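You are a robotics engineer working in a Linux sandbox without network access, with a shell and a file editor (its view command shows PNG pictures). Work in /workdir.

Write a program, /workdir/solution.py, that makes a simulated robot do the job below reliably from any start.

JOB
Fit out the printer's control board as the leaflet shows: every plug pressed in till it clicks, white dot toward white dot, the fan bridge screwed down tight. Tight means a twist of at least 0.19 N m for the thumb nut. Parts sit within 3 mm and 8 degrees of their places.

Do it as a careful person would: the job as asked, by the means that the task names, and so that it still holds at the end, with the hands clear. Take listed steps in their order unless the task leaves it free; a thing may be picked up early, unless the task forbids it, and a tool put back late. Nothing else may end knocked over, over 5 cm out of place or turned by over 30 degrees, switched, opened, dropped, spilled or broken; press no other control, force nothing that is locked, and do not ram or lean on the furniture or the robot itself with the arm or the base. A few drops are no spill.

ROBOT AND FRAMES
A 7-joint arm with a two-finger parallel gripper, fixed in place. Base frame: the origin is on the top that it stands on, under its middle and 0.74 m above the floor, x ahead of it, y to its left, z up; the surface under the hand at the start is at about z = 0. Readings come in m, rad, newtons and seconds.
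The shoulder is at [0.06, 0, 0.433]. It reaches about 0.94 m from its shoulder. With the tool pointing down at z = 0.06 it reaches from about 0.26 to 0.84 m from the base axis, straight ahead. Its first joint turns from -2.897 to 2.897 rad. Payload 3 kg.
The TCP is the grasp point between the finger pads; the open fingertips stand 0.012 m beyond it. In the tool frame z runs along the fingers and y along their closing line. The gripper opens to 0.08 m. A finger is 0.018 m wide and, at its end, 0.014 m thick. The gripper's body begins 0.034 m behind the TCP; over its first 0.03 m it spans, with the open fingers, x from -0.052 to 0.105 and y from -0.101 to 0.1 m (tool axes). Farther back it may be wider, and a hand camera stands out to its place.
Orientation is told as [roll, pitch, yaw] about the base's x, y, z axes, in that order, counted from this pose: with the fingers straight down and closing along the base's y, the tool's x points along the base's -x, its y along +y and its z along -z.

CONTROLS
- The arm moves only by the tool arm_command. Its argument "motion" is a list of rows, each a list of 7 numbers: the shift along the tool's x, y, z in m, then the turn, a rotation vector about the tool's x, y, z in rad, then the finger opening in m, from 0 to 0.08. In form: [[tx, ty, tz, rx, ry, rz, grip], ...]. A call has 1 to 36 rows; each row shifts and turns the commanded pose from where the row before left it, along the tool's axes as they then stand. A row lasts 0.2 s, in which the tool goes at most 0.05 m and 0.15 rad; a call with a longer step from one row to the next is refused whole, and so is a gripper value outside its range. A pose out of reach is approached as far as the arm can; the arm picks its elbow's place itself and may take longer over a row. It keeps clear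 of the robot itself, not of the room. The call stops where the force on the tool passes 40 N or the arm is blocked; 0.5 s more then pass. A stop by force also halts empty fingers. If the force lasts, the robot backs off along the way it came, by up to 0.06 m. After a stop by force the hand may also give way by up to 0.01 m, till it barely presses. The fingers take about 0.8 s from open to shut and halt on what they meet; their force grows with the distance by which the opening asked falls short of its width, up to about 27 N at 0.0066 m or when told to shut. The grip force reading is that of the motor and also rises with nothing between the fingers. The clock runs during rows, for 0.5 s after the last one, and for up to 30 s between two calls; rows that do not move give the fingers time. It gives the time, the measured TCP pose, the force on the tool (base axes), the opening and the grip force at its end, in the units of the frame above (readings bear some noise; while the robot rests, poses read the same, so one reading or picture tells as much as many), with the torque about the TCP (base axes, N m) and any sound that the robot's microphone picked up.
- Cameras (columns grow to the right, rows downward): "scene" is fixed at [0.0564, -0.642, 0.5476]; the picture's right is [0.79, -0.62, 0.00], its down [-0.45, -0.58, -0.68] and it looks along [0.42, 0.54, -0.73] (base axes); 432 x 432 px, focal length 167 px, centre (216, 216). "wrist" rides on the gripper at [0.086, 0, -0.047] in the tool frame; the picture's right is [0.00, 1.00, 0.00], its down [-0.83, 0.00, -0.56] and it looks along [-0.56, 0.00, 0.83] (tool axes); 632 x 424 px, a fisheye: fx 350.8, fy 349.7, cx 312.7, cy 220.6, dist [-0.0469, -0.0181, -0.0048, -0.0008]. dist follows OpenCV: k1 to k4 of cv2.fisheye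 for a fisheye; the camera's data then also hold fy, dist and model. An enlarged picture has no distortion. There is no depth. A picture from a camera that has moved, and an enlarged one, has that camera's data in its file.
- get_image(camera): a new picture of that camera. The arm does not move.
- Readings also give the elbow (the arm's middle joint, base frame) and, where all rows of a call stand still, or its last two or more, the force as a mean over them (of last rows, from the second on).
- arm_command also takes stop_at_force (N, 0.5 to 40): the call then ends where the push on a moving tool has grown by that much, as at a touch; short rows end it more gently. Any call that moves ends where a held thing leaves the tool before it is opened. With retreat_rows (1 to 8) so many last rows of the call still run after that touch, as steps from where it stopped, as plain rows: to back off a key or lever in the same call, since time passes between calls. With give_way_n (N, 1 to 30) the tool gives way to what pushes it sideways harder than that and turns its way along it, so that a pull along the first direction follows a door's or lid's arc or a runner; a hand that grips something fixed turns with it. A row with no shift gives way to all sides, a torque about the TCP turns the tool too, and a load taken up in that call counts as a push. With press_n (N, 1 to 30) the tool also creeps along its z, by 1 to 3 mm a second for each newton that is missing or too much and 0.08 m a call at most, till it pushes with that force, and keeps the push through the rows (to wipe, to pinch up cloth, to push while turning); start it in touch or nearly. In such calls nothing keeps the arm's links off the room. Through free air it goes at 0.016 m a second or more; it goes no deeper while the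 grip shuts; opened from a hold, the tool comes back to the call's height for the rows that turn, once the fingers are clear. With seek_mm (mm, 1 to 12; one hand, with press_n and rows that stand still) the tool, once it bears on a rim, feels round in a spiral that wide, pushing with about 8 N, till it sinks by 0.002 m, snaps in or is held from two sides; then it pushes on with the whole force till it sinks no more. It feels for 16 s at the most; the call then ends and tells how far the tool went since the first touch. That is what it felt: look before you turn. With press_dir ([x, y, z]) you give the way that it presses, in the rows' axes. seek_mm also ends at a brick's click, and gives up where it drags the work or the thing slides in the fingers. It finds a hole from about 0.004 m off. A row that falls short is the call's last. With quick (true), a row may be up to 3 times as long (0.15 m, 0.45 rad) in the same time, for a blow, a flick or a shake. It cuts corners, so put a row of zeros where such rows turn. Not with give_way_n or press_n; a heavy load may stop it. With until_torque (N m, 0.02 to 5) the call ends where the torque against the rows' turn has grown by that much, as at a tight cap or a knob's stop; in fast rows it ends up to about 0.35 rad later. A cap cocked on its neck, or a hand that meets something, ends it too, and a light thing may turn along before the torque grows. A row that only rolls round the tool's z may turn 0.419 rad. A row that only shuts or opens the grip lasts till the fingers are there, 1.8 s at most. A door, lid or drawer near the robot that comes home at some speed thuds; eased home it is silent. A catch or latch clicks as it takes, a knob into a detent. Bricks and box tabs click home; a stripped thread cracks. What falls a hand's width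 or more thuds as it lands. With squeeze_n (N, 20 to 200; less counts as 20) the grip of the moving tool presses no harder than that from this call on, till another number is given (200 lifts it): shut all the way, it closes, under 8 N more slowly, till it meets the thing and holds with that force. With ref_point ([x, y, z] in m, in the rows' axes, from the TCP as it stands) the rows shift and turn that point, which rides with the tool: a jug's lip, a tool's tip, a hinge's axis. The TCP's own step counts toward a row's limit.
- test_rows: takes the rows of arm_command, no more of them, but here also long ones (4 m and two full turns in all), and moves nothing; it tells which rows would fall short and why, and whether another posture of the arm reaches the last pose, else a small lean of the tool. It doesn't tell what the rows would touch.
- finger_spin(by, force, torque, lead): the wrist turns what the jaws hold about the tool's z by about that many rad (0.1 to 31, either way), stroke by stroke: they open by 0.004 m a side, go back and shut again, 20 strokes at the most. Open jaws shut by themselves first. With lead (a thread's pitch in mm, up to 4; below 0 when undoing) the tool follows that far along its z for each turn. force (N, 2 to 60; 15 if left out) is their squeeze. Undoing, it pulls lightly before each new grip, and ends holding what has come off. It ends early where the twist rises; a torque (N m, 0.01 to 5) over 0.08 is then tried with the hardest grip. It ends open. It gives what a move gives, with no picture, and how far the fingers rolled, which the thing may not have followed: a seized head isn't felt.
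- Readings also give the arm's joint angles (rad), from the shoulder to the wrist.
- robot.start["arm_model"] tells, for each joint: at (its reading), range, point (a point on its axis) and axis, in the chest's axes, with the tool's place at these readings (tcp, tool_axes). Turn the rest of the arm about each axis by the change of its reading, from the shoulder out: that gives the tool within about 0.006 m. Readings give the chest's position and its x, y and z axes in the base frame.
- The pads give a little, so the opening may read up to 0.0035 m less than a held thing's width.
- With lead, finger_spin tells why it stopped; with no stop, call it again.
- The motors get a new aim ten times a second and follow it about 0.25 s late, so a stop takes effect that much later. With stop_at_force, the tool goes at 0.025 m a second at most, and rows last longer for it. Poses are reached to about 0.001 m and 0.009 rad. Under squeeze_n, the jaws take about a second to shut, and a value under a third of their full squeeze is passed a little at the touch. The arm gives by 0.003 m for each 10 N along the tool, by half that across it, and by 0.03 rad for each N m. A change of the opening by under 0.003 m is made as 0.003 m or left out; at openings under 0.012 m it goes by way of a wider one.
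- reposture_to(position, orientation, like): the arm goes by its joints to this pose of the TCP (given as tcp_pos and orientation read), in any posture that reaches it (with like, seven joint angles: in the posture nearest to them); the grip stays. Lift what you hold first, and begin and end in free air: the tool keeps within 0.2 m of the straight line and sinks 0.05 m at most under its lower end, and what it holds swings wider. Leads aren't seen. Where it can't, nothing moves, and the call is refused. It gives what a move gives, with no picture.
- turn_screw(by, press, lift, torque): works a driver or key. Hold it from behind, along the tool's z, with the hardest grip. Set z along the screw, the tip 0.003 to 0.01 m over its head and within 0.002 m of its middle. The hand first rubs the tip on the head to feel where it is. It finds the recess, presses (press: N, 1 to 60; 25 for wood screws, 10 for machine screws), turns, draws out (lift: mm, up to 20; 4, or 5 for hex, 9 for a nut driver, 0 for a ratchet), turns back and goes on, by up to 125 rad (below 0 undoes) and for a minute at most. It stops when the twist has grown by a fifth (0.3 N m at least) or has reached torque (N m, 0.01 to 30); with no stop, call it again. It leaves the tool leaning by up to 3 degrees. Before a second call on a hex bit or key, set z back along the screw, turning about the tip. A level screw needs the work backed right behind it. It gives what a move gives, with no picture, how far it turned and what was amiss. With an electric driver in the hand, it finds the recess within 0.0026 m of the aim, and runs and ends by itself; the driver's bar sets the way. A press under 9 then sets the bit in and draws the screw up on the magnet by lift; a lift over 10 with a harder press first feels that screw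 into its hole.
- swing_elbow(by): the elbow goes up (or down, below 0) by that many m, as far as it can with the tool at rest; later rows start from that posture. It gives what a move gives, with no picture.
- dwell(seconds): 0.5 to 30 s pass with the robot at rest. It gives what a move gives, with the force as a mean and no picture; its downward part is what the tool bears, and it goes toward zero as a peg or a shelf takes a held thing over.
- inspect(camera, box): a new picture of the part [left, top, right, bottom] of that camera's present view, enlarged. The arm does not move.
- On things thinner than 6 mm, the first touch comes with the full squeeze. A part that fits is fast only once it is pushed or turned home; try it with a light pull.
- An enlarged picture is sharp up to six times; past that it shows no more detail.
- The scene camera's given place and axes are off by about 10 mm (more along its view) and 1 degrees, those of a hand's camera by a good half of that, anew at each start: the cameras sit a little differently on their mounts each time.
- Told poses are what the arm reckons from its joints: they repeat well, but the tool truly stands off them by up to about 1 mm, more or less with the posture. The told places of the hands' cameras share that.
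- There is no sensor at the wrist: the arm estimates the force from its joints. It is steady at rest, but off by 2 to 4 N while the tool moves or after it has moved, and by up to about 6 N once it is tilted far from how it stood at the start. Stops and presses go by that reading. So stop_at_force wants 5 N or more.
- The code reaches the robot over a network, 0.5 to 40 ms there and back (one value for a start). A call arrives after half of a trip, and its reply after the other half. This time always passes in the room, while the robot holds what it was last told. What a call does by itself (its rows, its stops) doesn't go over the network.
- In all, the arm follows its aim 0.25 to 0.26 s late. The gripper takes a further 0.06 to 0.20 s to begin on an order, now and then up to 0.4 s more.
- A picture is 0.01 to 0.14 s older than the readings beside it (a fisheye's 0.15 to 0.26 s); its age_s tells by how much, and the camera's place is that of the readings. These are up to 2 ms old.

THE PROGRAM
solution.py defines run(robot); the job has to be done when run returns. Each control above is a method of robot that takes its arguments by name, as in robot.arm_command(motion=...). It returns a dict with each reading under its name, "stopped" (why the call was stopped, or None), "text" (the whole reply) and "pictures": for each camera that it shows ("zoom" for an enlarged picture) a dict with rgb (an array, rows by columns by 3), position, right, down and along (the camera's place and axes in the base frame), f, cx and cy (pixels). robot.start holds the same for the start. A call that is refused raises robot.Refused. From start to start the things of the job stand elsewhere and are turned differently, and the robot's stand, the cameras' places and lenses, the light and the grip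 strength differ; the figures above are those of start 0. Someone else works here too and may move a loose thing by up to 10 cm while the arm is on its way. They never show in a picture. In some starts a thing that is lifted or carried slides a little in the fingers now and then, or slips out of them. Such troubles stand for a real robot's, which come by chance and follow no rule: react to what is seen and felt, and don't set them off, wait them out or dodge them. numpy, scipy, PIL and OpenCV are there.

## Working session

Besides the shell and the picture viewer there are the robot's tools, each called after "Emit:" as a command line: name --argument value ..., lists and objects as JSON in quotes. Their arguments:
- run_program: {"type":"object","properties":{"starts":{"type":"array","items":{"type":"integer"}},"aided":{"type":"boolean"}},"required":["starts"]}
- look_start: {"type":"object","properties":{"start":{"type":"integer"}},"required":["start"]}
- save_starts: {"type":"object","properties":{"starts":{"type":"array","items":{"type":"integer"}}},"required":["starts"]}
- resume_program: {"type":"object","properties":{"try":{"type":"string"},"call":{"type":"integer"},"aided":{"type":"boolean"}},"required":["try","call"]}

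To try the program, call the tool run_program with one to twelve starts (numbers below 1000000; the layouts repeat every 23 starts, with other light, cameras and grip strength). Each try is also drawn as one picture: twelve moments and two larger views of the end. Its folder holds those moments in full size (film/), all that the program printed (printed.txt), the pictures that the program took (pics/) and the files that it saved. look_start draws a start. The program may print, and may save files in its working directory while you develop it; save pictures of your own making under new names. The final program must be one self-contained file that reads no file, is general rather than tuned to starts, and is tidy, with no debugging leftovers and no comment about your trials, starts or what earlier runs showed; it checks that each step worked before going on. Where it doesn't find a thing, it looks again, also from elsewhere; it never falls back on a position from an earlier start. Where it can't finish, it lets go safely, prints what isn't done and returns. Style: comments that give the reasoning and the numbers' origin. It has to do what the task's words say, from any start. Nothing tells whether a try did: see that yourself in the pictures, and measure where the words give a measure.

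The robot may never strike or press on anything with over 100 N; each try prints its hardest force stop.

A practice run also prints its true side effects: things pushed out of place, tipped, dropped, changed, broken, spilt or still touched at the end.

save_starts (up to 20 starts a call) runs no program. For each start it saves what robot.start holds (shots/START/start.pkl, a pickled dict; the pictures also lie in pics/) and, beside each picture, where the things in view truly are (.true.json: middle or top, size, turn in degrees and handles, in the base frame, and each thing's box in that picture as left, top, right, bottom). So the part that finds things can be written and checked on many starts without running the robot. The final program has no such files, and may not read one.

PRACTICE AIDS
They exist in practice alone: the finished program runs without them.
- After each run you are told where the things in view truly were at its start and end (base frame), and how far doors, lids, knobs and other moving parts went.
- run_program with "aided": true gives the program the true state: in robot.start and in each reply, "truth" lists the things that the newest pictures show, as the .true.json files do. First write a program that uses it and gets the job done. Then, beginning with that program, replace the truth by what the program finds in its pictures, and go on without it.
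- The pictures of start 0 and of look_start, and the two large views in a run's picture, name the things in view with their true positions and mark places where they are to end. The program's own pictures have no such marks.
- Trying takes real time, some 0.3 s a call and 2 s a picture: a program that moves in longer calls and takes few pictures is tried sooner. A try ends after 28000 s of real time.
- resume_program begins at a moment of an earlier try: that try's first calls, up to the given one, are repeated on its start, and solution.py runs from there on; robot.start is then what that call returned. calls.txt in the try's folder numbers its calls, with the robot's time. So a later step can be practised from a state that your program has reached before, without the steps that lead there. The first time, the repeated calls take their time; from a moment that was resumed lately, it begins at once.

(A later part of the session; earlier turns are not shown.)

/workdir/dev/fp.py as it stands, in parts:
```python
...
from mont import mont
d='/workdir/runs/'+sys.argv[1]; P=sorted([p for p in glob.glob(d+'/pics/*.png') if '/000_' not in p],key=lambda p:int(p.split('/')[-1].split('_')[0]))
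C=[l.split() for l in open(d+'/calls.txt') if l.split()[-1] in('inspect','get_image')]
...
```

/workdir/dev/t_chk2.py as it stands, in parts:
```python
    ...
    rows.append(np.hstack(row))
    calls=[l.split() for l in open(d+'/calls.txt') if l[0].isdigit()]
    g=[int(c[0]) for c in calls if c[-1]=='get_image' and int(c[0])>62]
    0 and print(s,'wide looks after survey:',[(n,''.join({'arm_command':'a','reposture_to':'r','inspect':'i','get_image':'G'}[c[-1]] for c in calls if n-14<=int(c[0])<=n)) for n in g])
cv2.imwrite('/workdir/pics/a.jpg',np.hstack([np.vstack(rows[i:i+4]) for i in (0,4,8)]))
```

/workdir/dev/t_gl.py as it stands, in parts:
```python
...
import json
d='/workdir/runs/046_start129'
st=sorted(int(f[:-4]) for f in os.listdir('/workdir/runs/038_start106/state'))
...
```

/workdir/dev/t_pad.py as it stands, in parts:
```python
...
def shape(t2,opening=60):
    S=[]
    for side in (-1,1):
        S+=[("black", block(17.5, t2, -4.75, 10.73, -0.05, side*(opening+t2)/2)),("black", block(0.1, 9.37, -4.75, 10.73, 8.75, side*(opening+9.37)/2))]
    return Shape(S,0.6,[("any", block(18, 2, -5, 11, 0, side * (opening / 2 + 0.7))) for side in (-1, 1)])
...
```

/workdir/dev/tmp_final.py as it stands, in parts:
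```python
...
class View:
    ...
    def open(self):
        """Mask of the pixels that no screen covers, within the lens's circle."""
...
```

Emit:
run_program --starts '[136,137,138,139,140,141,142,143,144,145,146,147]'

```text
start 136: the program ran to its end; ended at 1688 s after 1041 calls; force stops 0; side effects: none; picture: runs/047_start136/film.png
truly, at the start (base frame, m): fan bridge middle [0.1, -0.452, 0.007], turned -93.0 degrees; white spacer middle [0.399, -0.094, 0.017], turned -131.0 degrees; white spacer middle [0.028, -0.585, 0.017], turned -168.0 degrees; blue motor driver middle [0.396, -0.307, 0.008], turned -59.0 degrees; blue motor driver middle [0.038, -0.306, 0.008], turned 64.0 degrees; blue motor driver middle [0.13, -0.289, 0.008], turned 56.0 degrees; blue motor driver middle [-0.022, -0.316, 0.008], turned 171.0 degrees; gold motor driver middle [0.203, -0.273, 0.008], turned -99.0 degrees; green terminal plug middle [0.084, -0.694, 0.008], turned -145.0 degrees; green terminal plug middle [0.029, -0.759, 0.008], turned 12.0 degrees; green terminal plug middle [0.28, -0.66, 0.014], turned 97.0 degrees; red fuse middle [0.166, -0.456, 0.007], turned 1.0 degrees; yellow fuse middle [0.323, -0.669, 0.003], turned -17.0 degrees; orange relay middle [0.362, -0.403, 0.009], turned -94.0 degrees; wireless module middle [0.24, -0.82, 0.026], turned -98.0 degrees; teal firmware stick middle [0.174, -0.786, 0.027], turned -98.0 degrees
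truly, at the end (base frame, m): fan bridge middle [0.285, -0.45, 0.052], turned -90.0 degrees; white spacer middle [0.285, -0.546, 0.028], turned -138.0 degrees; green terminal plug middle [0.21, -0.384, 0.022], turned -90.0 degrees; green terminal plug middle [0.21, -0.41, 0.022], turned -89.0 degrees; green terminal plug middle [0.21, -0.358, 0.022], turned -90.0 degrees; red fuse middle [0.21, -0.438, 0.021], turned -90.0 degrees; yellow fuse middle [0.21, -0.46, 0.021], turned 90.0 degrees; orange relay middle [0.21, -0.488, 0.023], turned -90.0 degrees; wireless module middle [0.21, -0.519, 0.031], turned -90.0 degrees; teal firmware stick middle [0.21, -0.545, 0.032], turned -90.0 degrees; thumb nut middle [0.285, -0.546, 0.056], turned -8.0 degrees; plug holder middle [0.214, -0.746, 0.006], turned -98.0 degrees; leaflet middle [0.536, -0.423, 0.133], turned -92.0 degrees; driver holder middle [0.226, -0.16, 0.006], turned -86.0 degrees

start 137: the program ran to its end; ended at 1344 s after 835 calls; force stops 0; side effects: none; picture: runs/047_start137/film.png
truly, at the start (base frame, m): fan bridge middle [0.5, 0.068, 0.007], turned 0.0 degrees; white spacer middle [0.299, 0.035, 0.017], turned 30.0 degrees; white spacer middle [0.76, -0.072, 0.017], turned 72.0 degrees; blue motor driver middle [0.42, 0.305, 0.008], turned 78.0 degrees; blue motor driver middle [0.364, -0.05, 0.008], turned -25.0 degrees; blue motor driver middle [0.301, -0.037, 0.008], turned 165.0 degrees; blue motor driver middle [0.311, 0.301, 0.008], turned 17.0 degrees; gold motor driver middle [0.382, 0.116, 0.012], turned -49.0 degrees; green terminal plug middle [0.883, 0.0, 0.008], turned -1.0 degrees; green terminal plug middle [0.778, 0.1, 0.014], turned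 -136.0 degrees; green terminal plug middle [0.712, 0.252, 0.008], turned -23.0 degrees; red fuse middle [0.6, 0.002, 0.003], turned 86.0 degrees; yellow fuse middle [0.586, 0.105, 0.005], turned -90.0 degrees; orange relay middle [0.538, 0.104, 0.011], turned -97.0 degrees; wireless module middle [0.822, 0.133, 0.026], turned 2.0 degrees; teal firmware stick middle [0.8, 0.062, 0.027], turned 2.0 degrees
truly, at the end (base frame, m): fan bridge middle [0.501, 0.235, 0.052], turned 0.0 degrees; white spacer middle [0.596, 0.235, 0.028], turned 76.0 degrees; green terminal plug middle [0.46, 0.16, 0.022], turned 0.0 degrees; green terminal plug middle [0.434, 0.16, 0.022], turned 0.0 degrees; green terminal plug middle [0.408, 0.16, 0.022], turned 1.0 degrees; red fuse middle [0.488, 0.16, 0.021], turned 0.0 degrees; yellow fuse middle [0.51, 0.16, 0.021], turned 0.0 degrees; orange relay middle [0.538, 0.16, 0.023], turned 0.0 degrees; wireless module middle [0.569, 0.16, 0.031], turned 0.0 degrees; teal firmware stick middle [0.594, 0.16, 0.032], turned 0.0 degrees; thumb nut middle [0.404, 0.235, 0.057], turned -152.0 degrees; thumb nut middle [0.596, 0.235, 0.056], turned 97.0 degrees; plug holder middle [0.753, 0.095, 0.006], turned 2.0 degrees; leaflet middle [0.407, 0.471, 0.133], turned 13.0 degrees; driver holder middle [0.24, 0.17, 0.006], turned 0.0 degrees

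start 138: the program ran to its end; ended at 1243 s after 917 calls; force stops 10, the hardest at 99 N; side effects: none; picture: runs/047_start138/film.png
truly, at the start (base frame, m): fan bridge middle [0.331, -0.376, 0.007], turned -45.0 degrees; white spacer middle [0.411, -0.045, 0.017], turned -120.0 degrees; white spacer middle [0.495, -0.465, 0.017], turned 52.0 degrees; blue motor driver middle [0.222, -0.271, 0.008], turned 120.0 degrees; blue motor driver middle [0.339, -0.178, 0.011], turned 153.0 degrees; blue motor driver middle [0.293, -0.046, 0.008], turned -70.0 degrees; blue motor driver middle [0.171, -0.203, 0.014], turned -59.0 degrees; gold motor driver middle [0.371, -0.142, 0.009], turned 135.0 degrees; green terminal plug middle [0.233, -0.466, 0.008], turned 148.0 degrees; green terminal plug middle [0.577, -0.649, 0.008], turned -82.0 degrees; green terminal plug middle [0.288, -0.58, 0.008], turned -158.0 degrees; red fuse middle [0.477, -0.518, 0.003], turned -81.0 degrees; yellow fuse middle [0.536, -0.25, 0.003], turned 57.0 degrees; orange relay middle [0.245, 0.028, 0.009], turned 149.0 degrees; wireless module middle [0.694, -0.477, 0.026], turned -50.0 degrees; teal firmware stick middle [0.625, -0.502, 0.027], turned -50.0 degrees
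truly, at the end (base frame, m): fan bridge middle [0.331, -0.376, 0.007], turned -45.0 degrees; white spacer middle [0.381, -0.19, 0.028], turned -127.0 degrees; white spacer middle [0.381, -0.19, 0.062], turned 42.0 degrees; blue motor driver middle [0.426, -0.235, 0.023], turned -45.0 degrees; blue motor driver middle [0.404, -0.213, 0.023], turned -45.0 degrees; blue motor driver middle [0.449, -0.258, 0.023], turned -45.0 degrees; blue motor driver middle [0.472, -0.281, 0.023], turned -45.0 degrees; gold motor driver middle [0.494, -0.303, 0.023], turned -45.0 degrees; green terminal plug middle [0.331, -0.246, 0.022], turned -45.0 degrees; green terminal plug middle [0.368, -0.283, 0.022], turned -45.0 degrees; green terminal plug middle [0.349, -0.264, 0.022], turned -46.0 degrees; red fuse middle [0.388, -0.303, 0.021], turned -45.0 degrees; yellow fuse middle [0.403, -0.318, 0.021], turned -45.0 degrees; orange relay middle [0.423, -0.338, 0.023], turned -45.0 degrees; wireless module middle [0.444, -0.359, 0.031], turned -45.0 degrees; thumb nut middle [0.118, -0.389, 0.007], turned 56.0 degrees
Not finished, as the spacer didn't go down the post. Not fitted: spacer, spacer, fan bridge, thumb nut, thumb nut

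start 139: the program ran to its end; ended at 1894 s after 1169 calls; force stops 0; side effects: none; picture: runs/047_start139/film.png
truly, at the start (base frame, m): fan bridge middle [0.419, 0.085, 0.007], turned -90.0 degrees; white spacer middle [0.277, 0.373, 0.017], turned 114.0 degrees; white spacer middle [0.575, 0.07, 0.017], turned -114.0 degrees; blue motor driver middle [0.347, 0.141, 0.008], turned 29.0 degrees; blue motor driver middle [0.599, 0.171, 0.008], turned 90.0 degrees; blue motor driver middle [0.371, 0.244, 0.012], turned -118.0 degrees; blue motor driver middle [0.264, 0.083, 0.008], turned 19.0 degrees; gold motor driver middle [0.299, 0.434, 0.008], turned 26.0 degrees; green terminal plug middle [0.665, 0.106, 0.008], turned -43.0 degrees; green terminal plug middle [0.856, 0.16, 0.008], turned -34.0 degrees; green terminal plug middle [0.552, 0.133, 0.008], turned -113.0 degrees; red fuse middle [0.494, 0.104, 0.003], turned 40.0 degrees; yellow fuse middle [0.745, 0.27, 0.009], turned 29.0 degrees; orange relay middle [0.34, 0.505, 0.009], turned -98.0 degrees; wireless module middle [0.831, 0.3, 0.026], turned 2.0 degrees; teal firmware stick middle [0.808, 0.229, 0.027], turned 2.0 degrees
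truly, at the end (base frame, m): fan bridge middle [0.5, 0.335, 0.052], turned 0.0 degrees; white spacer middle [0.596, 0.335, 0.028], turned -124.0 degrees; green terminal plug middle [0.434, 0.26, 0.022], turned 0.0 degrees; green terminal plug middle [0.46, 0.26, 0.022], turned 0.0 degrees; green terminal plug middle [0.408, 0.26, 0.022], turned 0.0 degrees; red fuse middle [0.488, 0.26, 0.021], turned 0.0 degrees; yellow fuse middle [0.51, 0.26, 0.021], turned 0.0 degrees; orange relay middle [0.538, 0.26, 0.023], turned 0.0 degrees; wireless module middle [0.569, 0.26, 0.031], turned 0.0 degrees; teal firmware stick middle [0.595, 0.26, 0.032], turned 0.0 degrees; thumb nut middle [0.404, 0.335, 0.056], turned 149.0 degrees; thumb nut middle [0.596, 0.335, 0.056], turned -123.0 degrees; plug holder middle [0.754, 0.311, 0.006], turned -33.0 degrees; leaflet middle [0.627, 0.562, 0.133], turned -8.0 degrees; driver holder middle [0.24, 0.27, 0.006], turned 0.0 degrees

start 140: the program ran to its end; ended at 1375 s after 849 calls; force stops 0; side effects: none; picture: runs/047_start140/film.png
truly, at the start (base frame, m): fan bridge middle [0.366, -0.27, 0.007], turned -45.0 degrees; white spacer middle [0.452, -0.383, 0.017], turned -154.0 degrees; white spacer middle [0.628, -0.174, 0.017], turned 142.0 degrees; blue motor driver middle [0.378, 0.074, 0.008], turned -59.0 degrees; blue motor driver middle [0.377, -0.372, 0.008], turned 80.0 degrees; blue motor driver middle [0.5, -0.047, 0.008], turned -106.0 degrees; blue motor driver middle [0.218, -0.122, 0.008], turned 165.0 degrees; gold motor driver middle [0.3, -0.364, 0.008], turned -95.0 degrees; green terminal plug middle [0.632, -0.239, 0.008], turned -46.0 degrees; green terminal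 plug middle [0.471, -0.423, 0.008], turned -123.0 degrees; green terminal plug middle [0.729, -0.245, 0.008], turned 79.0 degrees; red fuse middle [0.706, -0.468, 0.005], turned -87.0 degrees; yellow fuse middle [0.513, -0.386, 0.003], turned -148.0 degrees; orange relay middle [0.168, -0.138, 0.009], turned 21.0 degrees; wireless module middle [0.713, -0.414, 0.026], turned -46.0 degrees; teal firmware stick middle [0.645, -0.444, 0.027], turned -46.0 degrees
truly, at the end (base frame, m): fan bridge middle [0.485, -0.152, 0.052], turned -45.0 degrees; white spacer middle [0.552, -0.219, 0.028], turned -101.0 degrees; green terminal plug middle [0.366, -0.14, 0.022], turned -44.0 degrees; green terminal plug middle [0.385, -0.158, 0.022], turned -46.0 degrees; green terminal plug middle [0.403, -0.177, 0.022], turned -44.0 degrees; red fuse middle [0.423, -0.196, 0.021], turned -45.0 degrees; yellow fuse middle [0.439, -0.212, 0.021], turned -45.0 degrees; orange relay middle [0.458, -0.232, 0.023], turned -44.0 degrees; wireless module middle [0.48, -0.253, 0.031], turned -45.0 degrees; teal firmware stick middle [0.498, -0.272, 0.032], turned -45.0 degrees; thumb nut middle [0.552, -0.22, 0.056], turned 51.0 degrees; plug holder middle [0.639, -0.387, 0.006], turned -46.0 degrees; leaflet middle [0.557, 0.106, 0.133], turned -47.0 degrees; driver holder middle [0.255, -0.014, 0.006], turned -45.0 degrees

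start 141: the program ran to its end; ended at 1366 s after 853 calls; force stops 1, the hardest at 42 N; side effects: none; picture: runs/047_start141/film.png
truly, at the start (base frame, m): fan bridge middle [0.383, 0.151, 0.007], turned 3.0 degrees; white spacer middle [0.395, 0.092, 0.017], turned 43.0 degrees; white spacer middle [0.517, 0.418, 0.017], turned 123.0 degrees; blue motor driver middle [0.368, 0.383, 0.012], turned 175.0 degrees; blue motor driver middle [0.348, 0.058, 0.008], turned -81.0 degrees; blue motor driver middle [0.239, 0.401, 0.008], turned 105.0 degrees; blue motor driver middle [0.148, 0.414, 0.008], turned -130.0 degrees; gold motor driver middle [0.274, 0.321, 0.012], turned -93.0 degrees; green terminal plug middle [0.546, 0.017, 0.008], turned 0.0 degrees; green terminal plug middle [0.521, 0.378, 0.012], turned 17.0 degrees; green terminal plug middle [0.62, 0.323, 0.014], turned 139.0 degrees; red fuse middle [0.566, 0.269, 0.009], turned -174.0 degrees; yellow fuse middle [0.785, 0.244, 0.003], turned -28.0 degrees; orange relay middle [0.285, 0.064, 0.009], turned 125.0 degrees; wireless module middle [0.73, 0.305, 0.026], turned 0.0 degrees; teal firmware stick middle [0.705, 0.235, 0.027], turned 0.0 degrees
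truly, at the end (base frame, m): fan bridge middle [0.401, 0.335, 0.052], turned 0.0 degrees; white spacer middle [0.496, 0.335, 0.028], turned 68.0 degrees; green terminal plug middle [0.36, 0.26, 0.022], turned 0.0 degrees; green terminal plug middle [0.308, 0.26, 0.022], turned 0.0 degrees; green terminal plug middle [0.334, 0.26, 0.022], turned 0.0 degrees; red fuse middle [0.388, 0.26, 0.021], turned 0.0 degrees; yellow fuse middle [0.41, 0.26, 0.021], turned 0.0 degrees; orange relay middle [0.438, 0.26, 0.023], turned 0.0 degrees; wireless module middle [0.469, 0.26, 0.031], turned 0.0 degrees; teal firmware stick middle [0.494, 0.26, 0.032], turned 0.0 degrees; thumb nut middle [0.496, 0.335, 0.056], turned 147.0 degrees; plug holder middle [0.66, 0.27, 0.006], turned 0.0 degrees; leaflet middle [0.496, 0.577, 0.133], turned -3.0 degrees; driver holder middle [0.14, 0.27, 0.006], turned 0.0 degrees

start 142: the program ran to its end; ended at 1340 s after 812 calls; force stops 0; side effects: none; picture: runs/047_start142/film.png
truly, at the start (base frame, m): fan bridge middle [0.405, -0.234, 0.007], turned -45.0 degrees; white spacer middle [0.242, -0.07, 0.017], turned 125.0 degrees; white spacer middle [0.626, -0.411, 0.017], turned 58.0 degrees; blue motor driver middle [0.408, 0.109, 0.008], turned -177.0 degrees; blue motor driver middle [0.519, 0.007, 0.008], turned 7.0 degrees; blue motor driver middle [0.281, -0.301, 0.008], turned -85.0 degrees; blue motor driver middle [0.471, 0.074, 0.008], turned 38.0 degrees; gold motor driver middle [0.192, -0.128, 0.008], turned 132.0 degrees; green terminal plug middle [0.348, -0.36, 0.008], turned -157.0 degrees; green terminal plug middle [0.503, -0.566, 0.008], turned 26.0 degrees; green terminal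 plug middle [0.571, -0.355, 0.008], turned 22.0 degrees; red fuse middle [0.668, -0.463, 0.003], turned -159.0 degrees; yellow fuse middle [0.543, -0.313, 0.003], turned 46.0 degrees; orange relay middle [0.379, 0.066, 0.009], turned -48.0 degrees; wireless module middle [0.781, -0.365, 0.026], turned -44.0 degrees; teal firmware stick middle [0.714, -0.398, 0.027], turned -44.0 degrees
truly, at the end (base frame, m): fan bridge middle [0.519, -0.117, 0.052], turned -45.0 degrees; white spacer middle [0.588, -0.184, 0.028], turned 63.0 degrees; blue motor driver middle [0.52, -0.117, 0.023], turned -45.0 degrees; blue motor driver middle [0.474, -0.071, 0.023], turned -45.0 degrees; blue motor driver middle [0.497, -0.094, 0.023], turned -45.0 degrees; green terminal plug middle [0.402, -0.104, 0.023], turned -44.0 degrees; green terminal plug middle [0.438, -0.141, 0.022], turned -45.0 degrees; green terminal plug middle [0.42, -0.123, 0.022], turned -45.0 degrees; red fuse middle [0.458, -0.161, 0.021], turned -46.0 degrees; yellow fuse middle [0.474, -0.177, 0.021], turned -46.0 degrees; orange relay middle [0.494, -0.196, 0.023], turned -45.0 degrees; wireless module middle [0.514, -0.218, 0.031], turned -46.0 degrees; teal firmware stick middle [0.533, -0.236, 0.032], turned -45.0 degrees; thumb nut middle [0.452, -0.049, 0.056], turned -93.0 degrees; thumb nut middle [0.588, -0.184, 0.056], turned -141.0 degrees; leaflet middle [0.759, -0.004, 0.133], turned -39.0 degrees

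start 143: the program ran to its end; ended at 928 s after 665 calls; force stops 0; side effects: none; picture: runs/047_start143/film.png
truly, at the start (base frame, m): fan bridge middle [0.472, 0.305, 0.007], turned -135.0 degrees; white spacer middle [0.531, 0.483, 0.017], turned -27.0 degrees; white spacer middle [0.249, 0.09, 0.017], turned -50.0 degrees; blue motor driver middle [0.633, 0.537, 0.008], turned -23.0 degrees; blue motor driver middle [0.476, 0.421, 0.008], turned 92.0 degrees; blue motor driver middle [0.786, 0.328, 0.008], turned -75.0 degrees; blue motor driver middle [0.554, 0.338, 0.009], turned 142.0 degrees; gold motor driver middle [0.579, 0.419, 0.008], turned -45.0 degrees; green terminal plug middle [0.335, -0.127, 0.008], turned -16.0 degrees; green terminal plug middle [0.457, -0.037, 0.008], turned 168.0 degrees; green terminal plug middle [0.233, -0.072, 0.008], turned -171.0 degrees; red fuse middle [0.349, 0.274, 0.003], turned 80.0 degrees; yellow fuse middle [0.402, 0.17, 0.003], turned 146.0 degrees; orange relay middle [0.359, 0.339, 0.009], turned 145.0 degrees; wireless module middle [0.336, -0.025, 0.026], turned -135.0 degrees; teal firmware stick middle [0.304, 0.042, 0.027], turned -135.0 degrees
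truly, at the end (base frame, m): fan bridge middle [0.472, 0.305, 0.007], turned -135.0 degrees; white spacer middle [0.531, 0.483, 0.017], turned -27.0 degrees; blue motor driver middle [0.568, 0.165, 0.023], turned -135.0 degrees; blue motor driver middle [0.59, 0.187, 0.023], turned -135.0 degrees; blue motor driver middle [0.613, 0.21, 0.023], turned -135.0 degrees; blue motor driver middle [0.636, 0.233, 0.023], turned -135.0 degrees; gold motor driver middle [0.545, 0.142, 0.023], turned -135.0 degrees; green terminal plug middle [0.585, 0.288, 0.025], turned -135.0 degrees; green terminal plug middle [0.603, 0.305, 0.023], turned -135.0 degrees; green terminal plug middle [0.585, 0.289, 0.047], turned -135.0 degrees; red fuse middle [0.349, 0.274, 0.003], turned 80.0 degrees; yellow fuse middle [0.402, 0.17, 0.003], turned 146.0 degrees; orange relay middle [0.359, 0.339, 0.009], turned 145.0 degrees; wireless module middle [0.336, -0.025, 0.026], turned -135.0 degrees; thumb nut middle [0.739, 0.21, 0.007], turned 132.0 degrees; driver holder middle [0.728, 0.417, 0.006], turned -135.0 degrees
Not finished, as something is in the way over the board. Not fitted: green plug, green plug, red fuse, yellow fuse, relay, wireless module, firmware stick, spacer, spacer, fan bridge, thumb nut, thumb nut

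start 144: the program ran to its end; ended at 1465 s after 908 calls; force stops 0; side effects: none; picture: runs/047_start144/film.png
truly, at the start (base frame, m): fan bridge middle [0.344, 0.092, 0.007], turned -86.0 degrees; white spacer middle [0.467, 0.103, 0.017], turned -8.0 degrees; white spacer middle [0.603, 0.391, 0.017], turned -34.0 degrees; blue motor driver middle [0.191, 0.387, 0.008], turned 134.0 degrees; blue motor driver middle [-0.014, 0.324, 0.008], turned 161.0 degrees; blue motor driver middle [0.08, 0.368, 0.008], turned 177.0 degrees; blue motor driver middle [0.24, 0.159, 0.008], turned 148.0 degrees; gold motor driver middle [0.265, 0.238, 0.011], turned 144.0 degrees; green terminal plug middle [0.809, 0.186, 0.008], turned -10.0 degrees; green terminal plug middle [0.517, 0.159, 0.008], turned -170.0 degrees; green terminal plug middle [0.681, 0.157, 0.008], turned -86.0 degrees; red fuse middle [0.366, 0.385, 0.007], turned -84.0 degrees; yellow fuse middle [0.596, 0.116, 0.003], turned -119.0 degrees; orange relay middle [0.254, 0.316, 0.009], turned -174.0 degrees; wireless module middle [0.726, 0.297, 0.026], turned -5.0 degrees; teal firmware stick middle [0.696, 0.229, 0.027], turned -5.0 degrees
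truly, at the end (base frame, m): fan bridge middle [0.4, 0.335, 0.052], turned 180.0 degrees; white spacer middle [0.496, 0.335, 0.028], turned 29.0 degrees; green terminal plug middle [0.36, 0.26, 0.022], turned 0.0 degrees; green terminal plug middle [0.308, 0.26, 0.022], turned -1.0 degrees; green terminal plug middle [0.334, 0.26, 0.022], turned 1.0 degrees; red fuse middle [0.388, 0.26, 0.021], turned 0.0 degrees; yellow fuse middle [0.41, 0.26, 0.021], turned 0.0 degrees; orange relay middle [0.438, 0.26, 0.023], turned 0.0 degrees; wireless module middle [0.468, 0.26, 0.031], turned 0.0 degrees; teal firmware stick middle [0.495, 0.26, 0.032], turned 0.0 degrees; thumb nut middle [0.304, 0.335, 0.056], turned 138.0 degrees; thumb nut middle [0.496, 0.335, 0.056], turned 81.0 degrees; plug holder middle [0.654, 0.268, 0.006], turned -5.0 degrees; leaflet middle [0.403, 0.569, 0.133], turned 13.0 degrees; driver holder middle [0.14, 0.27, 0.006], turned 0.0 degrees

start 145: the program ran to its end; ended at 1452 s after 902 calls; force stops 0; side effects: none; picture: runs/047_start145/film.png
truly, at the start (base frame, m): fan bridge middle [0.0, -0.4, 0.007], turned 2.0 degrees; white spacer middle [0.359, -0.192, 0.017], turned -14.0 degrees; white spacer middle [0.176, -0.657, 0.017], turned -147.0 degrees; blue motor driver middle [0.203, -0.256, 0.015], turned -142.0 degrees; blue motor driver middle [0.077, -0.236, 0.008], turned 103.0 degrees; blue motor driver middle [0.331, -0.285, 0.008], turned -165.0 degrees; blue motor driver middle [0.138, -0.259, 0.014], turned 99.0 degrees; gold motor driver middle [0.347, -0.374, 0.009], turned -32.0 degrees; green terminal plug middle [0.089, -0.763, 0.008], turned -166.0 degrees; red fuse middle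 [0.193, -0.618, 0.003], turned 179.0 degrees; yellow fuse middle [0.075, -0.601, 0.003], turned 36.0 degrees; orange relay middle [0.264, -0.213, 0.012], turned -3.0 degrees; wireless module middle [0.355, -0.774, 0.026], turned -81.0 degrees; teal firmware stick middle [0.282, -0.761, 0.027], turned -81.0 degrees; thumb nut middle [0.113, -0.329, 0.007], turned -153.0 degrees; thumb nut middle [-0.071, -0.694, 0.007], turned -59.0 degrees
truly, at the end (base frame, m): fan bridge middle [0.285, -0.451, 0.052], turned 90.0 degrees; blue motor driver middle [0.285, -0.482, 0.023], turned -90.0 degrees; blue motor driver middle [0.285, -0.45, 0.023], turned -90.0 degrees; gold motor driver middle [0.285, -0.514, 0.023], turned -90.0 degrees; green terminal plug middle [0.21, -0.358, 0.022], turned -89.0 degrees; green terminal plug middle [0.21, -0.41, 0.022], turned -89.0 degrees; green terminal plug middle [0.21, -0.384, 0.022], turned -89.0 degrees; red fuse middle [0.21, -0.438, 0.021], turned -91.0 degrees; yellow fuse middle [0.21, -0.46, 0.021], turned 89.0 degrees; orange relay middle [0.21, -0.488, 0.023], turned -89.0 degrees; wireless module middle [0.21, -0.519, 0.031], turned -89.0 degrees; teal firmware stick middle [0.21, -0.544, 0.032], turned -91.0 degrees; thumb nut middle [0.285, -0.354, 0.056], turned -70.0 degrees; thumb nut middle [0.285, -0.546, 0.056], turned -2.0 degrees; plug holder middle [0.309, -0.71, 0.006], turned -81.0 degrees; leaflet middle [0.511, -0.333, 0.133], turned -85.0 degrees

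start 146: the program ran to its end; ended at 1373 s after 834 calls; force stops 0; side effects: none; picture: runs/047_start146/film.png
truly, at the start (base frame, m): fan bridge middle [0.394, -0.485, 0.007], turned 141.0 degrees; white spacer middle [0.368, 0.008, 0.017], turned -55.0 degrees; white spacer middle [0.832, -0.349, 0.017], turned 90.0 degrees; blue motor driver middle [0.51, -0.041, 0.008], turned 118.0 degrees; blue motor driver middle [0.274, -0.216, 0.008], turned -105.0 degrees; blue motor driver middle [0.39, 0.092, 0.008], turned -148.0 degrees; blue motor driver middle [0.473, 0.006, 0.008], turned -35.0 degrees; gold motor driver middle [0.15, -0.137, 0.008], turned -134.0 degrees; green terminal plug middle [0.498, -0.351, 0.008], turned 138.0 degrees; green terminal plug middle [0.679, -0.237, 0.008], turned 55.0 degrees; green terminal plug middle [0.692, -0.174, 0.008], turned -116.0 degrees; red fuse middle [0.598, -0.147, 0.003], turned 77.0 degrees; yellow fuse middle [0.381, -0.288, 0.003], turned 28.0 degrees; orange relay middle [0.253, -0.268, 0.009], turned 157.0 degrees; wireless module middle [0.667, -0.437, 0.026], turned -42.0 degrees; teal firmware stick middle [0.602, -0.473, 0.027], turned -42.0 degrees
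truly, at the end (base frame, m): fan bridge middle [0.484, -0.152, 0.052], turned 135.0 degrees; white spacer middle [0.552, -0.22, 0.028], turned -109.0 degrees; green terminal plug middle [0.366, -0.14, 0.022], turned -45.0 degrees; green terminal plug middle [0.385, -0.158, 0.022], turned -44.0 degrees; green terminal plug middle [0.403, -0.177, 0.022], turned -46.0 degrees; red fuse middle [0.423, -0.197, 0.021], turned -44.0 degrees; yellow fuse middle [0.438, -0.212, 0.021], turned -44.0 degrees; orange relay middle [0.458, -0.232, 0.023], turned -45.0 degrees; wireless module middle [0.48, -0.253, 0.031], turned -45.0 degrees; teal firmware stick middle [0.498, -0.271, 0.032], turned -45.0 degrees; thumb nut middle [0.417, -0.084, 0.056], turned 161.0 degrees; thumb nut middle [0.552, -0.22, 0.056], turned -173.0 degrees; plug holder middle [0.591, -0.417, 0.006], turned -42.0 degrees; leaflet middle [0.653, 0.066, 0.133], turned -43.0 degrees; driver holder middle [0.255, -0.014, 0.006], turned -45.0 degrees

start 147: the program ran to its end; ended at 1393 s after 852 calls; force stops 0; side effects: none; picture: runs/047_start147/film.png
truly, at the start (base frame, m): fan bridge middle [0.527, -0.086, 0.007], turned -79.0 degrees; white spacer middle [0.294, 0.252, 0.017], turned 60.0 degrees; white spacer middle [0.631, -0.028, 0.017], turned 163.0 degrees; blue motor driver middle [0.369, -0.027, 0.008], turned 53.0 degrees; blue motor driver middle [0.375, 0.287, 0.008], turned 87.0 degrees; blue motor driver middle [0.41, 0.041, 0.008], turned 143.0 degrees; blue motor driver middle [0.366, 0.093, 0.011], turned 148.0 degrees; gold motor driver middle [0.269, 0.203, 0.008], turned -59.0 degrees; green terminal plug middle [0.662, 0.262, 0.008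], turned 25.0 degrees; green terminal plug middle [0.622, 0.134, 0.012], turned 180.0 degrees; green terminal plug middle [0.642, 0.088, 0.008], turned -126.0 degrees; red fuse middle [0.426, -0.01, 0.003], turned -46.0 degrees; yellow fuse middle [0.803, -0.048, 0.003], turned -69.0 degrees; orange relay middle [0.248, 0.021, 0.015], turned -84.0 degrees; wireless module middle [0.849, 0.157, 0.026], turned -5.0 degrees; teal firmware stick middle [0.818, 0.089, 0.027], turned -5.0 degrees
truly, at the end (base frame, m): fan bridge middle [0.5, 0.185, 0.052], turned 0.0 degrees; white spacer middle [0.596, 0.185, 0.028], turned 172.0 degrees; green terminal plug middle [0.46, 0.11, 0.022], turned 0.0 degrees; green terminal plug middle [0.408, 0.11, 0.022], turned 0.0 degrees; green terminal plug middle [0.434, 0.11, 0.022], turned 0.0 degrees; red fuse middle [0.488, 0.11, 0.021], turned 0.0 degrees; yellow fuse middle [0.51, 0.11, 0.021], turned 0.0 degrees; orange relay middle [0.538, 0.11, 0.023], turned 0.0 degrees; wireless module middle [0.568, 0.11, 0.031], turned 0.0 degrees; teal firmware stick middle [0.595, 0.11, 0.032], turned 0.0 degrees; thumb nut middle [0.596, 0.185, 0.056], turned 136.0 degrees; leaflet middle [0.571, 0.427, 0.133], turned -6.0 degrees; plug holder middle [0.776, 0.128, 0.006], turned -5.0 degrees; driver holder middle [0.228, 0.086, 0.006], turned -3.0 degrees
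```

```bash
cd /workdir; cat > dev/seq.py <<'E'
"""seq.py RUNDIR a b : call letters; seq.py RUNDIR p CALL... : montage of the pictures of those calls -> pics/a.jpg"""
import sys,glob,os,cv2,numpy as np,json
d='/workdir/runs/'+sys.argv[1]
calls=[l.split() for l in open(d+'/calls.txt') if l[0].isdigit()]
fs=sorted(glob.glob(d+'/pics/*.png'),key=lambda f:int(os.path.basename(f).split('_')[0])); fs=[f for f in fs if not os.path.basename(f).startswith('000')]
m=dict(zip([int(c[0]) for c in calls if c[-1] in('inspect','get_image')],fs))
if sys.argv[2]=='p':
    T=[]
    for c in map(int,sys.argv[3:]):
        i=cv2.imread(m[c]); k=280/max(i.shape[:2]); i=cv2.resize(i,None,fx=k,fy=k,interpolation=cv2.INTER_AREA); i=np.pad(i,((0,280-i.shape[0]),(0,280-i.shape[1]),(0,0))); cv2.putText(i,str(c),(2,14),0,.5,(0,255,255),1); T.append(i)
    while len(T)%4: T.append(T[0]*0)
    cv2.imwrite('/workdir/pics/a.jpg',np.vstack([np.hstack(T[i:i+4]) for i in range(0,len(T),4)]))
else:
    a,b=map(int,sys.argv[2:4]); L={'arm_command':'a','reposture_to':'r'}
    print(''.join(L.get(c[-1]) or f" {'i' if c[-1]=='inspect' else 'G'}{c[0]} " for c in calls if a<=int(c[0])<=b))
E
python dev/seq.py 047_start138 640 800; echo; python dev/seq.py 047_start143 340 520
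```

```text
aaaaar i646 ar i649 aaaarrr i657 aa i660 a i662 aaaaaaaaaar i674 aaaaaar i682 arrrr i688 r i690 r i692 aaaarrrrrr i703 aa i706 a i708 aaaaaarararararaar G727  i728  i729  i730  i731  i732  i733  i734  i735  i736  i737  i738  i739  i740  i741  i742  i743 r i745 r i747 r i749 aaaarrrr i758 aa i761 a i763 aaaaaarrrr i774 aaaar G780  i781  i782  i783 r i785 rr i788 rr i791 rraaaarrr

rr i342 aaaarr i349 aaaaarr i357 aaaarrr i365 aaaaarr i373 aaaarrrrrr i384 aaaar G390  i391 rrr i395 aaaarrrr i404 aaaaarr i412 aaaarrrrr i422 aaaarrr i430 aaaaar G437  i438 r i440 aaaarrr i448 aaaarrr i456 aaaaar G463  i464 r i466 aaaarrr i474 aaaarrr i482 aaaaar G489  i490 r i492 aaaarrr i500 aaaarrr i508 aaaaar G515  i516 r i518 aa
```

```bash
cd /workdir; python dev/seq.py 047_start138 p 703 706 708 727 728 729 758 763; cp pics/a.jpg pics/b.jpg; python dev/seq.py 047_start143 520 670
```

```text
aaarrr i526 aaaarrr i534 aaaaar G541  i542 r i544 aaaarrr i552 aaaarrr i560 aaaaar G567  i568 r i570 aaaarrr i578 aaaarrr i586 aaaaar G593  i594 r i596 aaaarrr i604 aaaarrr i612 aaaaar G619  i620 r i622 aaaarrr i630 aaaarrr i638 aaaaar G645  i646 r i648 aaaarrr i656 aaaaaaaar
```

View /workdir/pics/b.jpg

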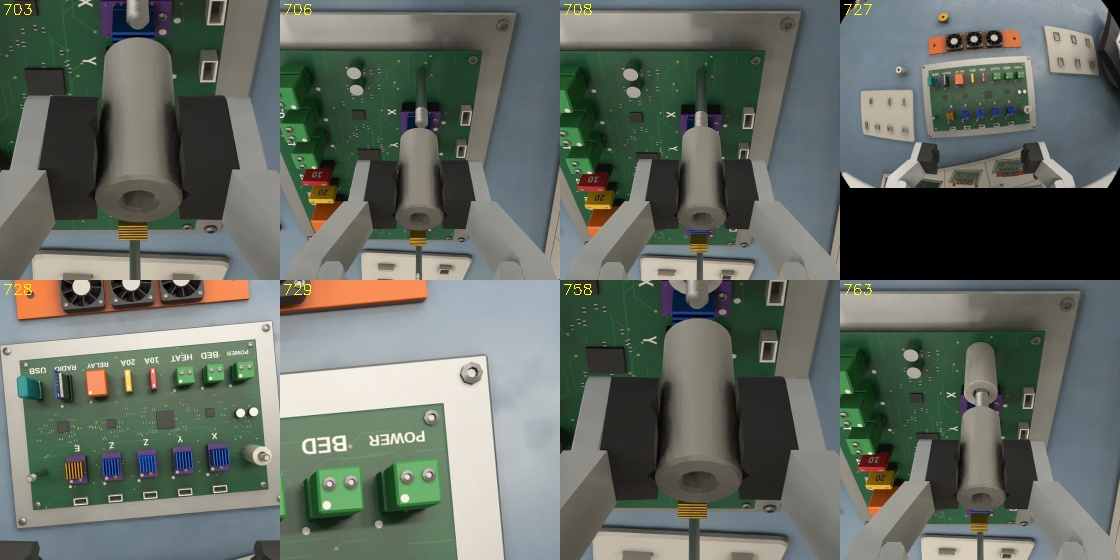

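```bash
cd /workdir; awk '$1>=703 && $1<=727 || $1>=762 && $1<=780 {printf "%s:%s:%s ", $1,$2,substr($4,1,1)}' runs/047_start138/calls.txt; echo; python dev/seq.py 047_start138 790 920; ls runs/047_start138/film; python dev/seq.py 047_start143 270 342; python dev/seq.py 047_start143 p 384 390 391 430 437 438 456 656
```

```text
703:1001.8:i 704:1002.5:a 705:1003.2:a 706:1003.2:i 707:1004.4:a 708:1004.4:i 709:1009.7:a 710:1010.9:a 711:1028.0:a 712:1029.1:a 713:1030.2:a 714:1031.2:a 715:1032.1:r 716:1033.1:a 717:1034.0:r 718:1035.0:a 719:1035.9:r 720:1036.9:a 721:1037.8:r 722:1038.8:a 723:1039.7:r 724:1040.8:a 725:1042.1:a 726:1044.3:r 727:1044.3:g 762:1066.3:a 763:1066.3:i 764:1069.4:a 765:1070.5:a 766:1075.7:a 767:1076.8:a 768:1077.9:a 769:1078.8:a 770:1079.8:r 771:1080.7:r 772:1081.7:r 773:1082.6:r 774:1082.6:i 775:1083.4:a 776:1085.6:a 777:1086.7:a 778:1088.0:a 779:1090.5:r 780:1090.5:g 
r i791 rraaaarrrr i802 aa i805 a i807 aaaaaarrrr i818 aaaaarr G826  i827  i828  i829  i830  i831  i832  i833  i834  i835  i836  i837  i838  i839  i840  i841  i842 rr i845 r i847 r i849 raaaarrrr i859 aa i862 a i864 aaaaaarrrr i875 aaaaar G882  i883  i884  i885  i886  i887  i888  i889  i890 r i892 aaaarrrr i901 aa i904 a i906 aaaaaaaaaar
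00_0s.png
01_47s.png
02_80s.png
03_135s.png
04_193s.png
05_298s.png
06_411s.png
07_601s.png
08_705s.png
09_871s.png
10_1028s.png
11_1243s.png
rr i272 aaaarrrr i281 aa i284 a i286 aaaaaar i294 arr i298 aaaarrr i306 aaaaarr i314 aaaarrrrr i324 aa i327 a i329 aaaaaarr i338 arr i342 
```

View /workdir/pics/a.jpg

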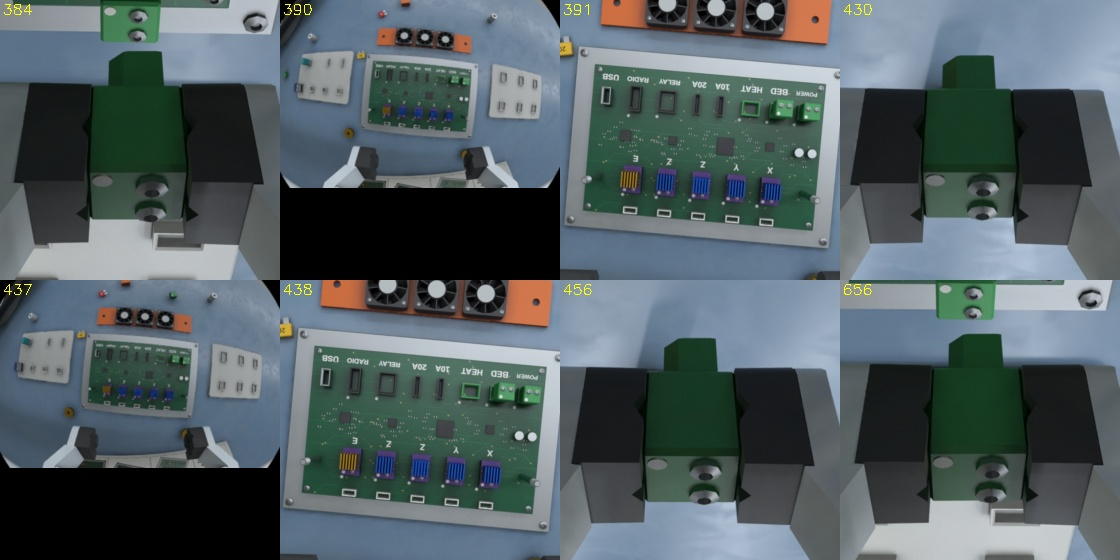

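```bash
cd /workdir
cat > solution.py <<'E'
import numpy as np
def run(robot):
    def show(tag,r): print(tag,np.round(np.array(r['tcp_pos'])*1000,1),np.round(np.degrees(r['orientation']),1),r['contact_force'],r['wrist_torque'],round(r['width']*1000,1),'|',(r['stopped'] or '')[:150])
    show('709',robot.start)
    show('710',robot.arm_command(motion=[[0,0,.0015,0,0,0,0]]*10,stop_at_force=7))
    show('711',robot.arm_command(motion=[[0]*7]*10,press_n=10,press_dir=[0,0,1],seek_mm=3))
    show('712',robot.arm_command(motion=[[0,0,.0015,0,0,0,0]]*10,stop_at_force=7))
    show('713',robot.arm_command(motion=[[0,0,.0015,0,0,0,0]]*10,stop_at_force=7))
    robot.inspect(camera='wrist',box=[212,200,412,400])
    show('rise',robot.arm_command(motion=[[0,0,-.011,0,0,0,0]]*4))
    show('open',robot.arm_command(motion=[[0,0,0,0,0,0,.024]]))
    robot.inspect(camera='wrist',box=[212,200,412,400])
    show('rise',robot.arm_command(motion=[[0,0,-.011,0,0,0,.024]]*4))
    robot.inspect(camera='wrist',box=[212,150,412,350])
E
```

```text
(no output)
```

Emit:
resume_program --try "047_start138" --call 709 --aided true

```text
start 138: the program ran to its end; ended at 1023 s after 10 calls; force stops 1, the hardest at 52 N; side effects: none; picture: runs/048_start138/film.png
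truly, at the start (base frame, m): fan bridge middle [0.331, -0.376, 0.007], turned -45.0 degrees; white spacer middle [0.411, -0.045, 0.017], turned -120.0 degrees; white spacer middle [0.495, -0.465, 0.017], turned 52.0 degrees; blue motor driver middle [0.222, -0.271, 0.008], turned 120.0 degrees; blue motor driver middle [0.339, -0.178, 0.011], turned 153.0 degrees; blue motor driver middle [0.293, -0.046, 0.008], turned -70.0 degrees; blue motor driver middle [0.171, -0.203, 0.014], turned -59.0 degrees; gold motor driver middle [0.371, -0.142, 0.009], turned 135.0 degrees; green terminal plug middle [0.233, -0.466, 0.008], turned 148.0 degrees; green terminal plug middle [0.577, -0.649, 0.008], turned -82.0 degrees; green terminal plug middle [0.288, -0.58, 0.008], turned -158.0 degrees; red fuse middle [0.477, -0.518, 0.003], turned -81.0 degrees; yellow fuse middle [0.536, -0.25, 0.003], turned 57.0 degrees; orange relay middle [0.245, 0.028, 0.009], turned 149.0 degrees; wireless module middle [0.694, -0.477, 0.026], turned -50.0 degrees; teal firmware stick middle [0.625, -0.502, 0.027], turned -50.0 degrees
truly, at the end (base frame, m): fan bridge middle [0.331, -0.376, 0.007], turned -45.0 degrees; white spacer middle [0.381, -0.191, 0.028], turned -128.0 degrees; white spacer middle [0.495, -0.465, 0.017], turned 52.0 degrees; blue motor driver middle [0.426, -0.235, 0.023], turned -45.0 degrees; blue motor driver middle [0.404, -0.213, 0.023], turned -45.0 degrees; blue motor driver middle [0.449, -0.258, 0.023], turned -45.0 degrees; blue motor driver middle [0.472, -0.281, 0.023], turned -45.0 degrees; gold motor driver middle [0.494, -0.303, 0.023], turned -45.0 degrees; green terminal plug middle [0.331, -0.246, 0.022], turned -45.0 degrees; green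 terminal plug middle [0.368, -0.283, 0.022], turned -45.0 degrees; green terminal plug middle [0.349, -0.264, 0.022], turned -46.0 degrees; red fuse middle [0.388, -0.303, 0.021], turned -45.0 degrees; yellow fuse middle [0.403, -0.318, 0.021], turned -45.0 degrees; orange relay middle [0.423, -0.338, 0.023], turned -45.0 degrees; teal firmware stick middle [0.463, -0.378, 0.032], turned -45.0 degrees; thumb nut middle [0.118, -0.389, 0.007], turned 56.0 degrees
709 [ 382.2 -191.6   57.9] [ -0.3   0.2 -44.9] [1.4, 0.1, 2.9] [-0.23, 0.19, 0.19] 5.5 | stopped in row 23: the force on the tool changed by as much as was asked; the commanded pose now lies on the row's line, as far along as the tool got
710 [ 382.2 -191.6   57.9] [ -0.2   0.2 -44.9] [1.1, 0.4, 3.0] [0.01, 0.14, 0.18] 5.5 | stopped in row 3: the force on the tool changed by as much as was asked; the commanded pose now lies on the row's line, as far along as the tool got
711 [ 382.2 -191.6   57.8] [  0.    0.  -44.5] [2.1, 0.4, 2.3] [-0.09, 0.37, 0.15] 5.5 | stopped in row 10: it sank and bears again, or is held from two sides; the commanded pose is now the measured one
712 [ 382.2 -191.6   57.8] [  0.    0.  -44.5] [1.5, -0.4, 2.4] [-0.3, 0.37, 0.24] 5.5 | stopped in row 3: the force on the tool changed by as much as was asked; the commanded pose now lies on the row's line, as far along as the tool got
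713 [ 382.2 -191.6   57.8] [  0.    0.  -44.5] [2.1, 0.5, 2.1] [-0.04, 0.36, 0.19] 5.5 | stopped in row 3: the force on the tool changed by as much as was asked; the commanded pose now lies on the row's line, as far along as the tool got
rise [ 382.1 -191.6   58. ] [  0.    0.1 -44.5] [0.7, 2.2, 4.7] [-0.19, 0.25, 0.21] 5.5 | stopped in row 3: the force on the tool passed its limit at 52 N (the readings are from after the stop); the commanded pose is now the measured one
open [ 382.2 -191.7   58. ] [  0.    0.1 -44.5] [1.9, 0.7, 1.9] [-0.18, 0.36, 0.22] 23.5 | 
rise [ 381.3 -191.2  102.4] [  0.    0.1 -44.5] [-1.3, -0.1, 0.4] [-0.21, 0.05, -0.07] 23.5 |
```

```bash
cd /workdir; cp dev/final_v3.py solution.py
```

```text
(no output)
```

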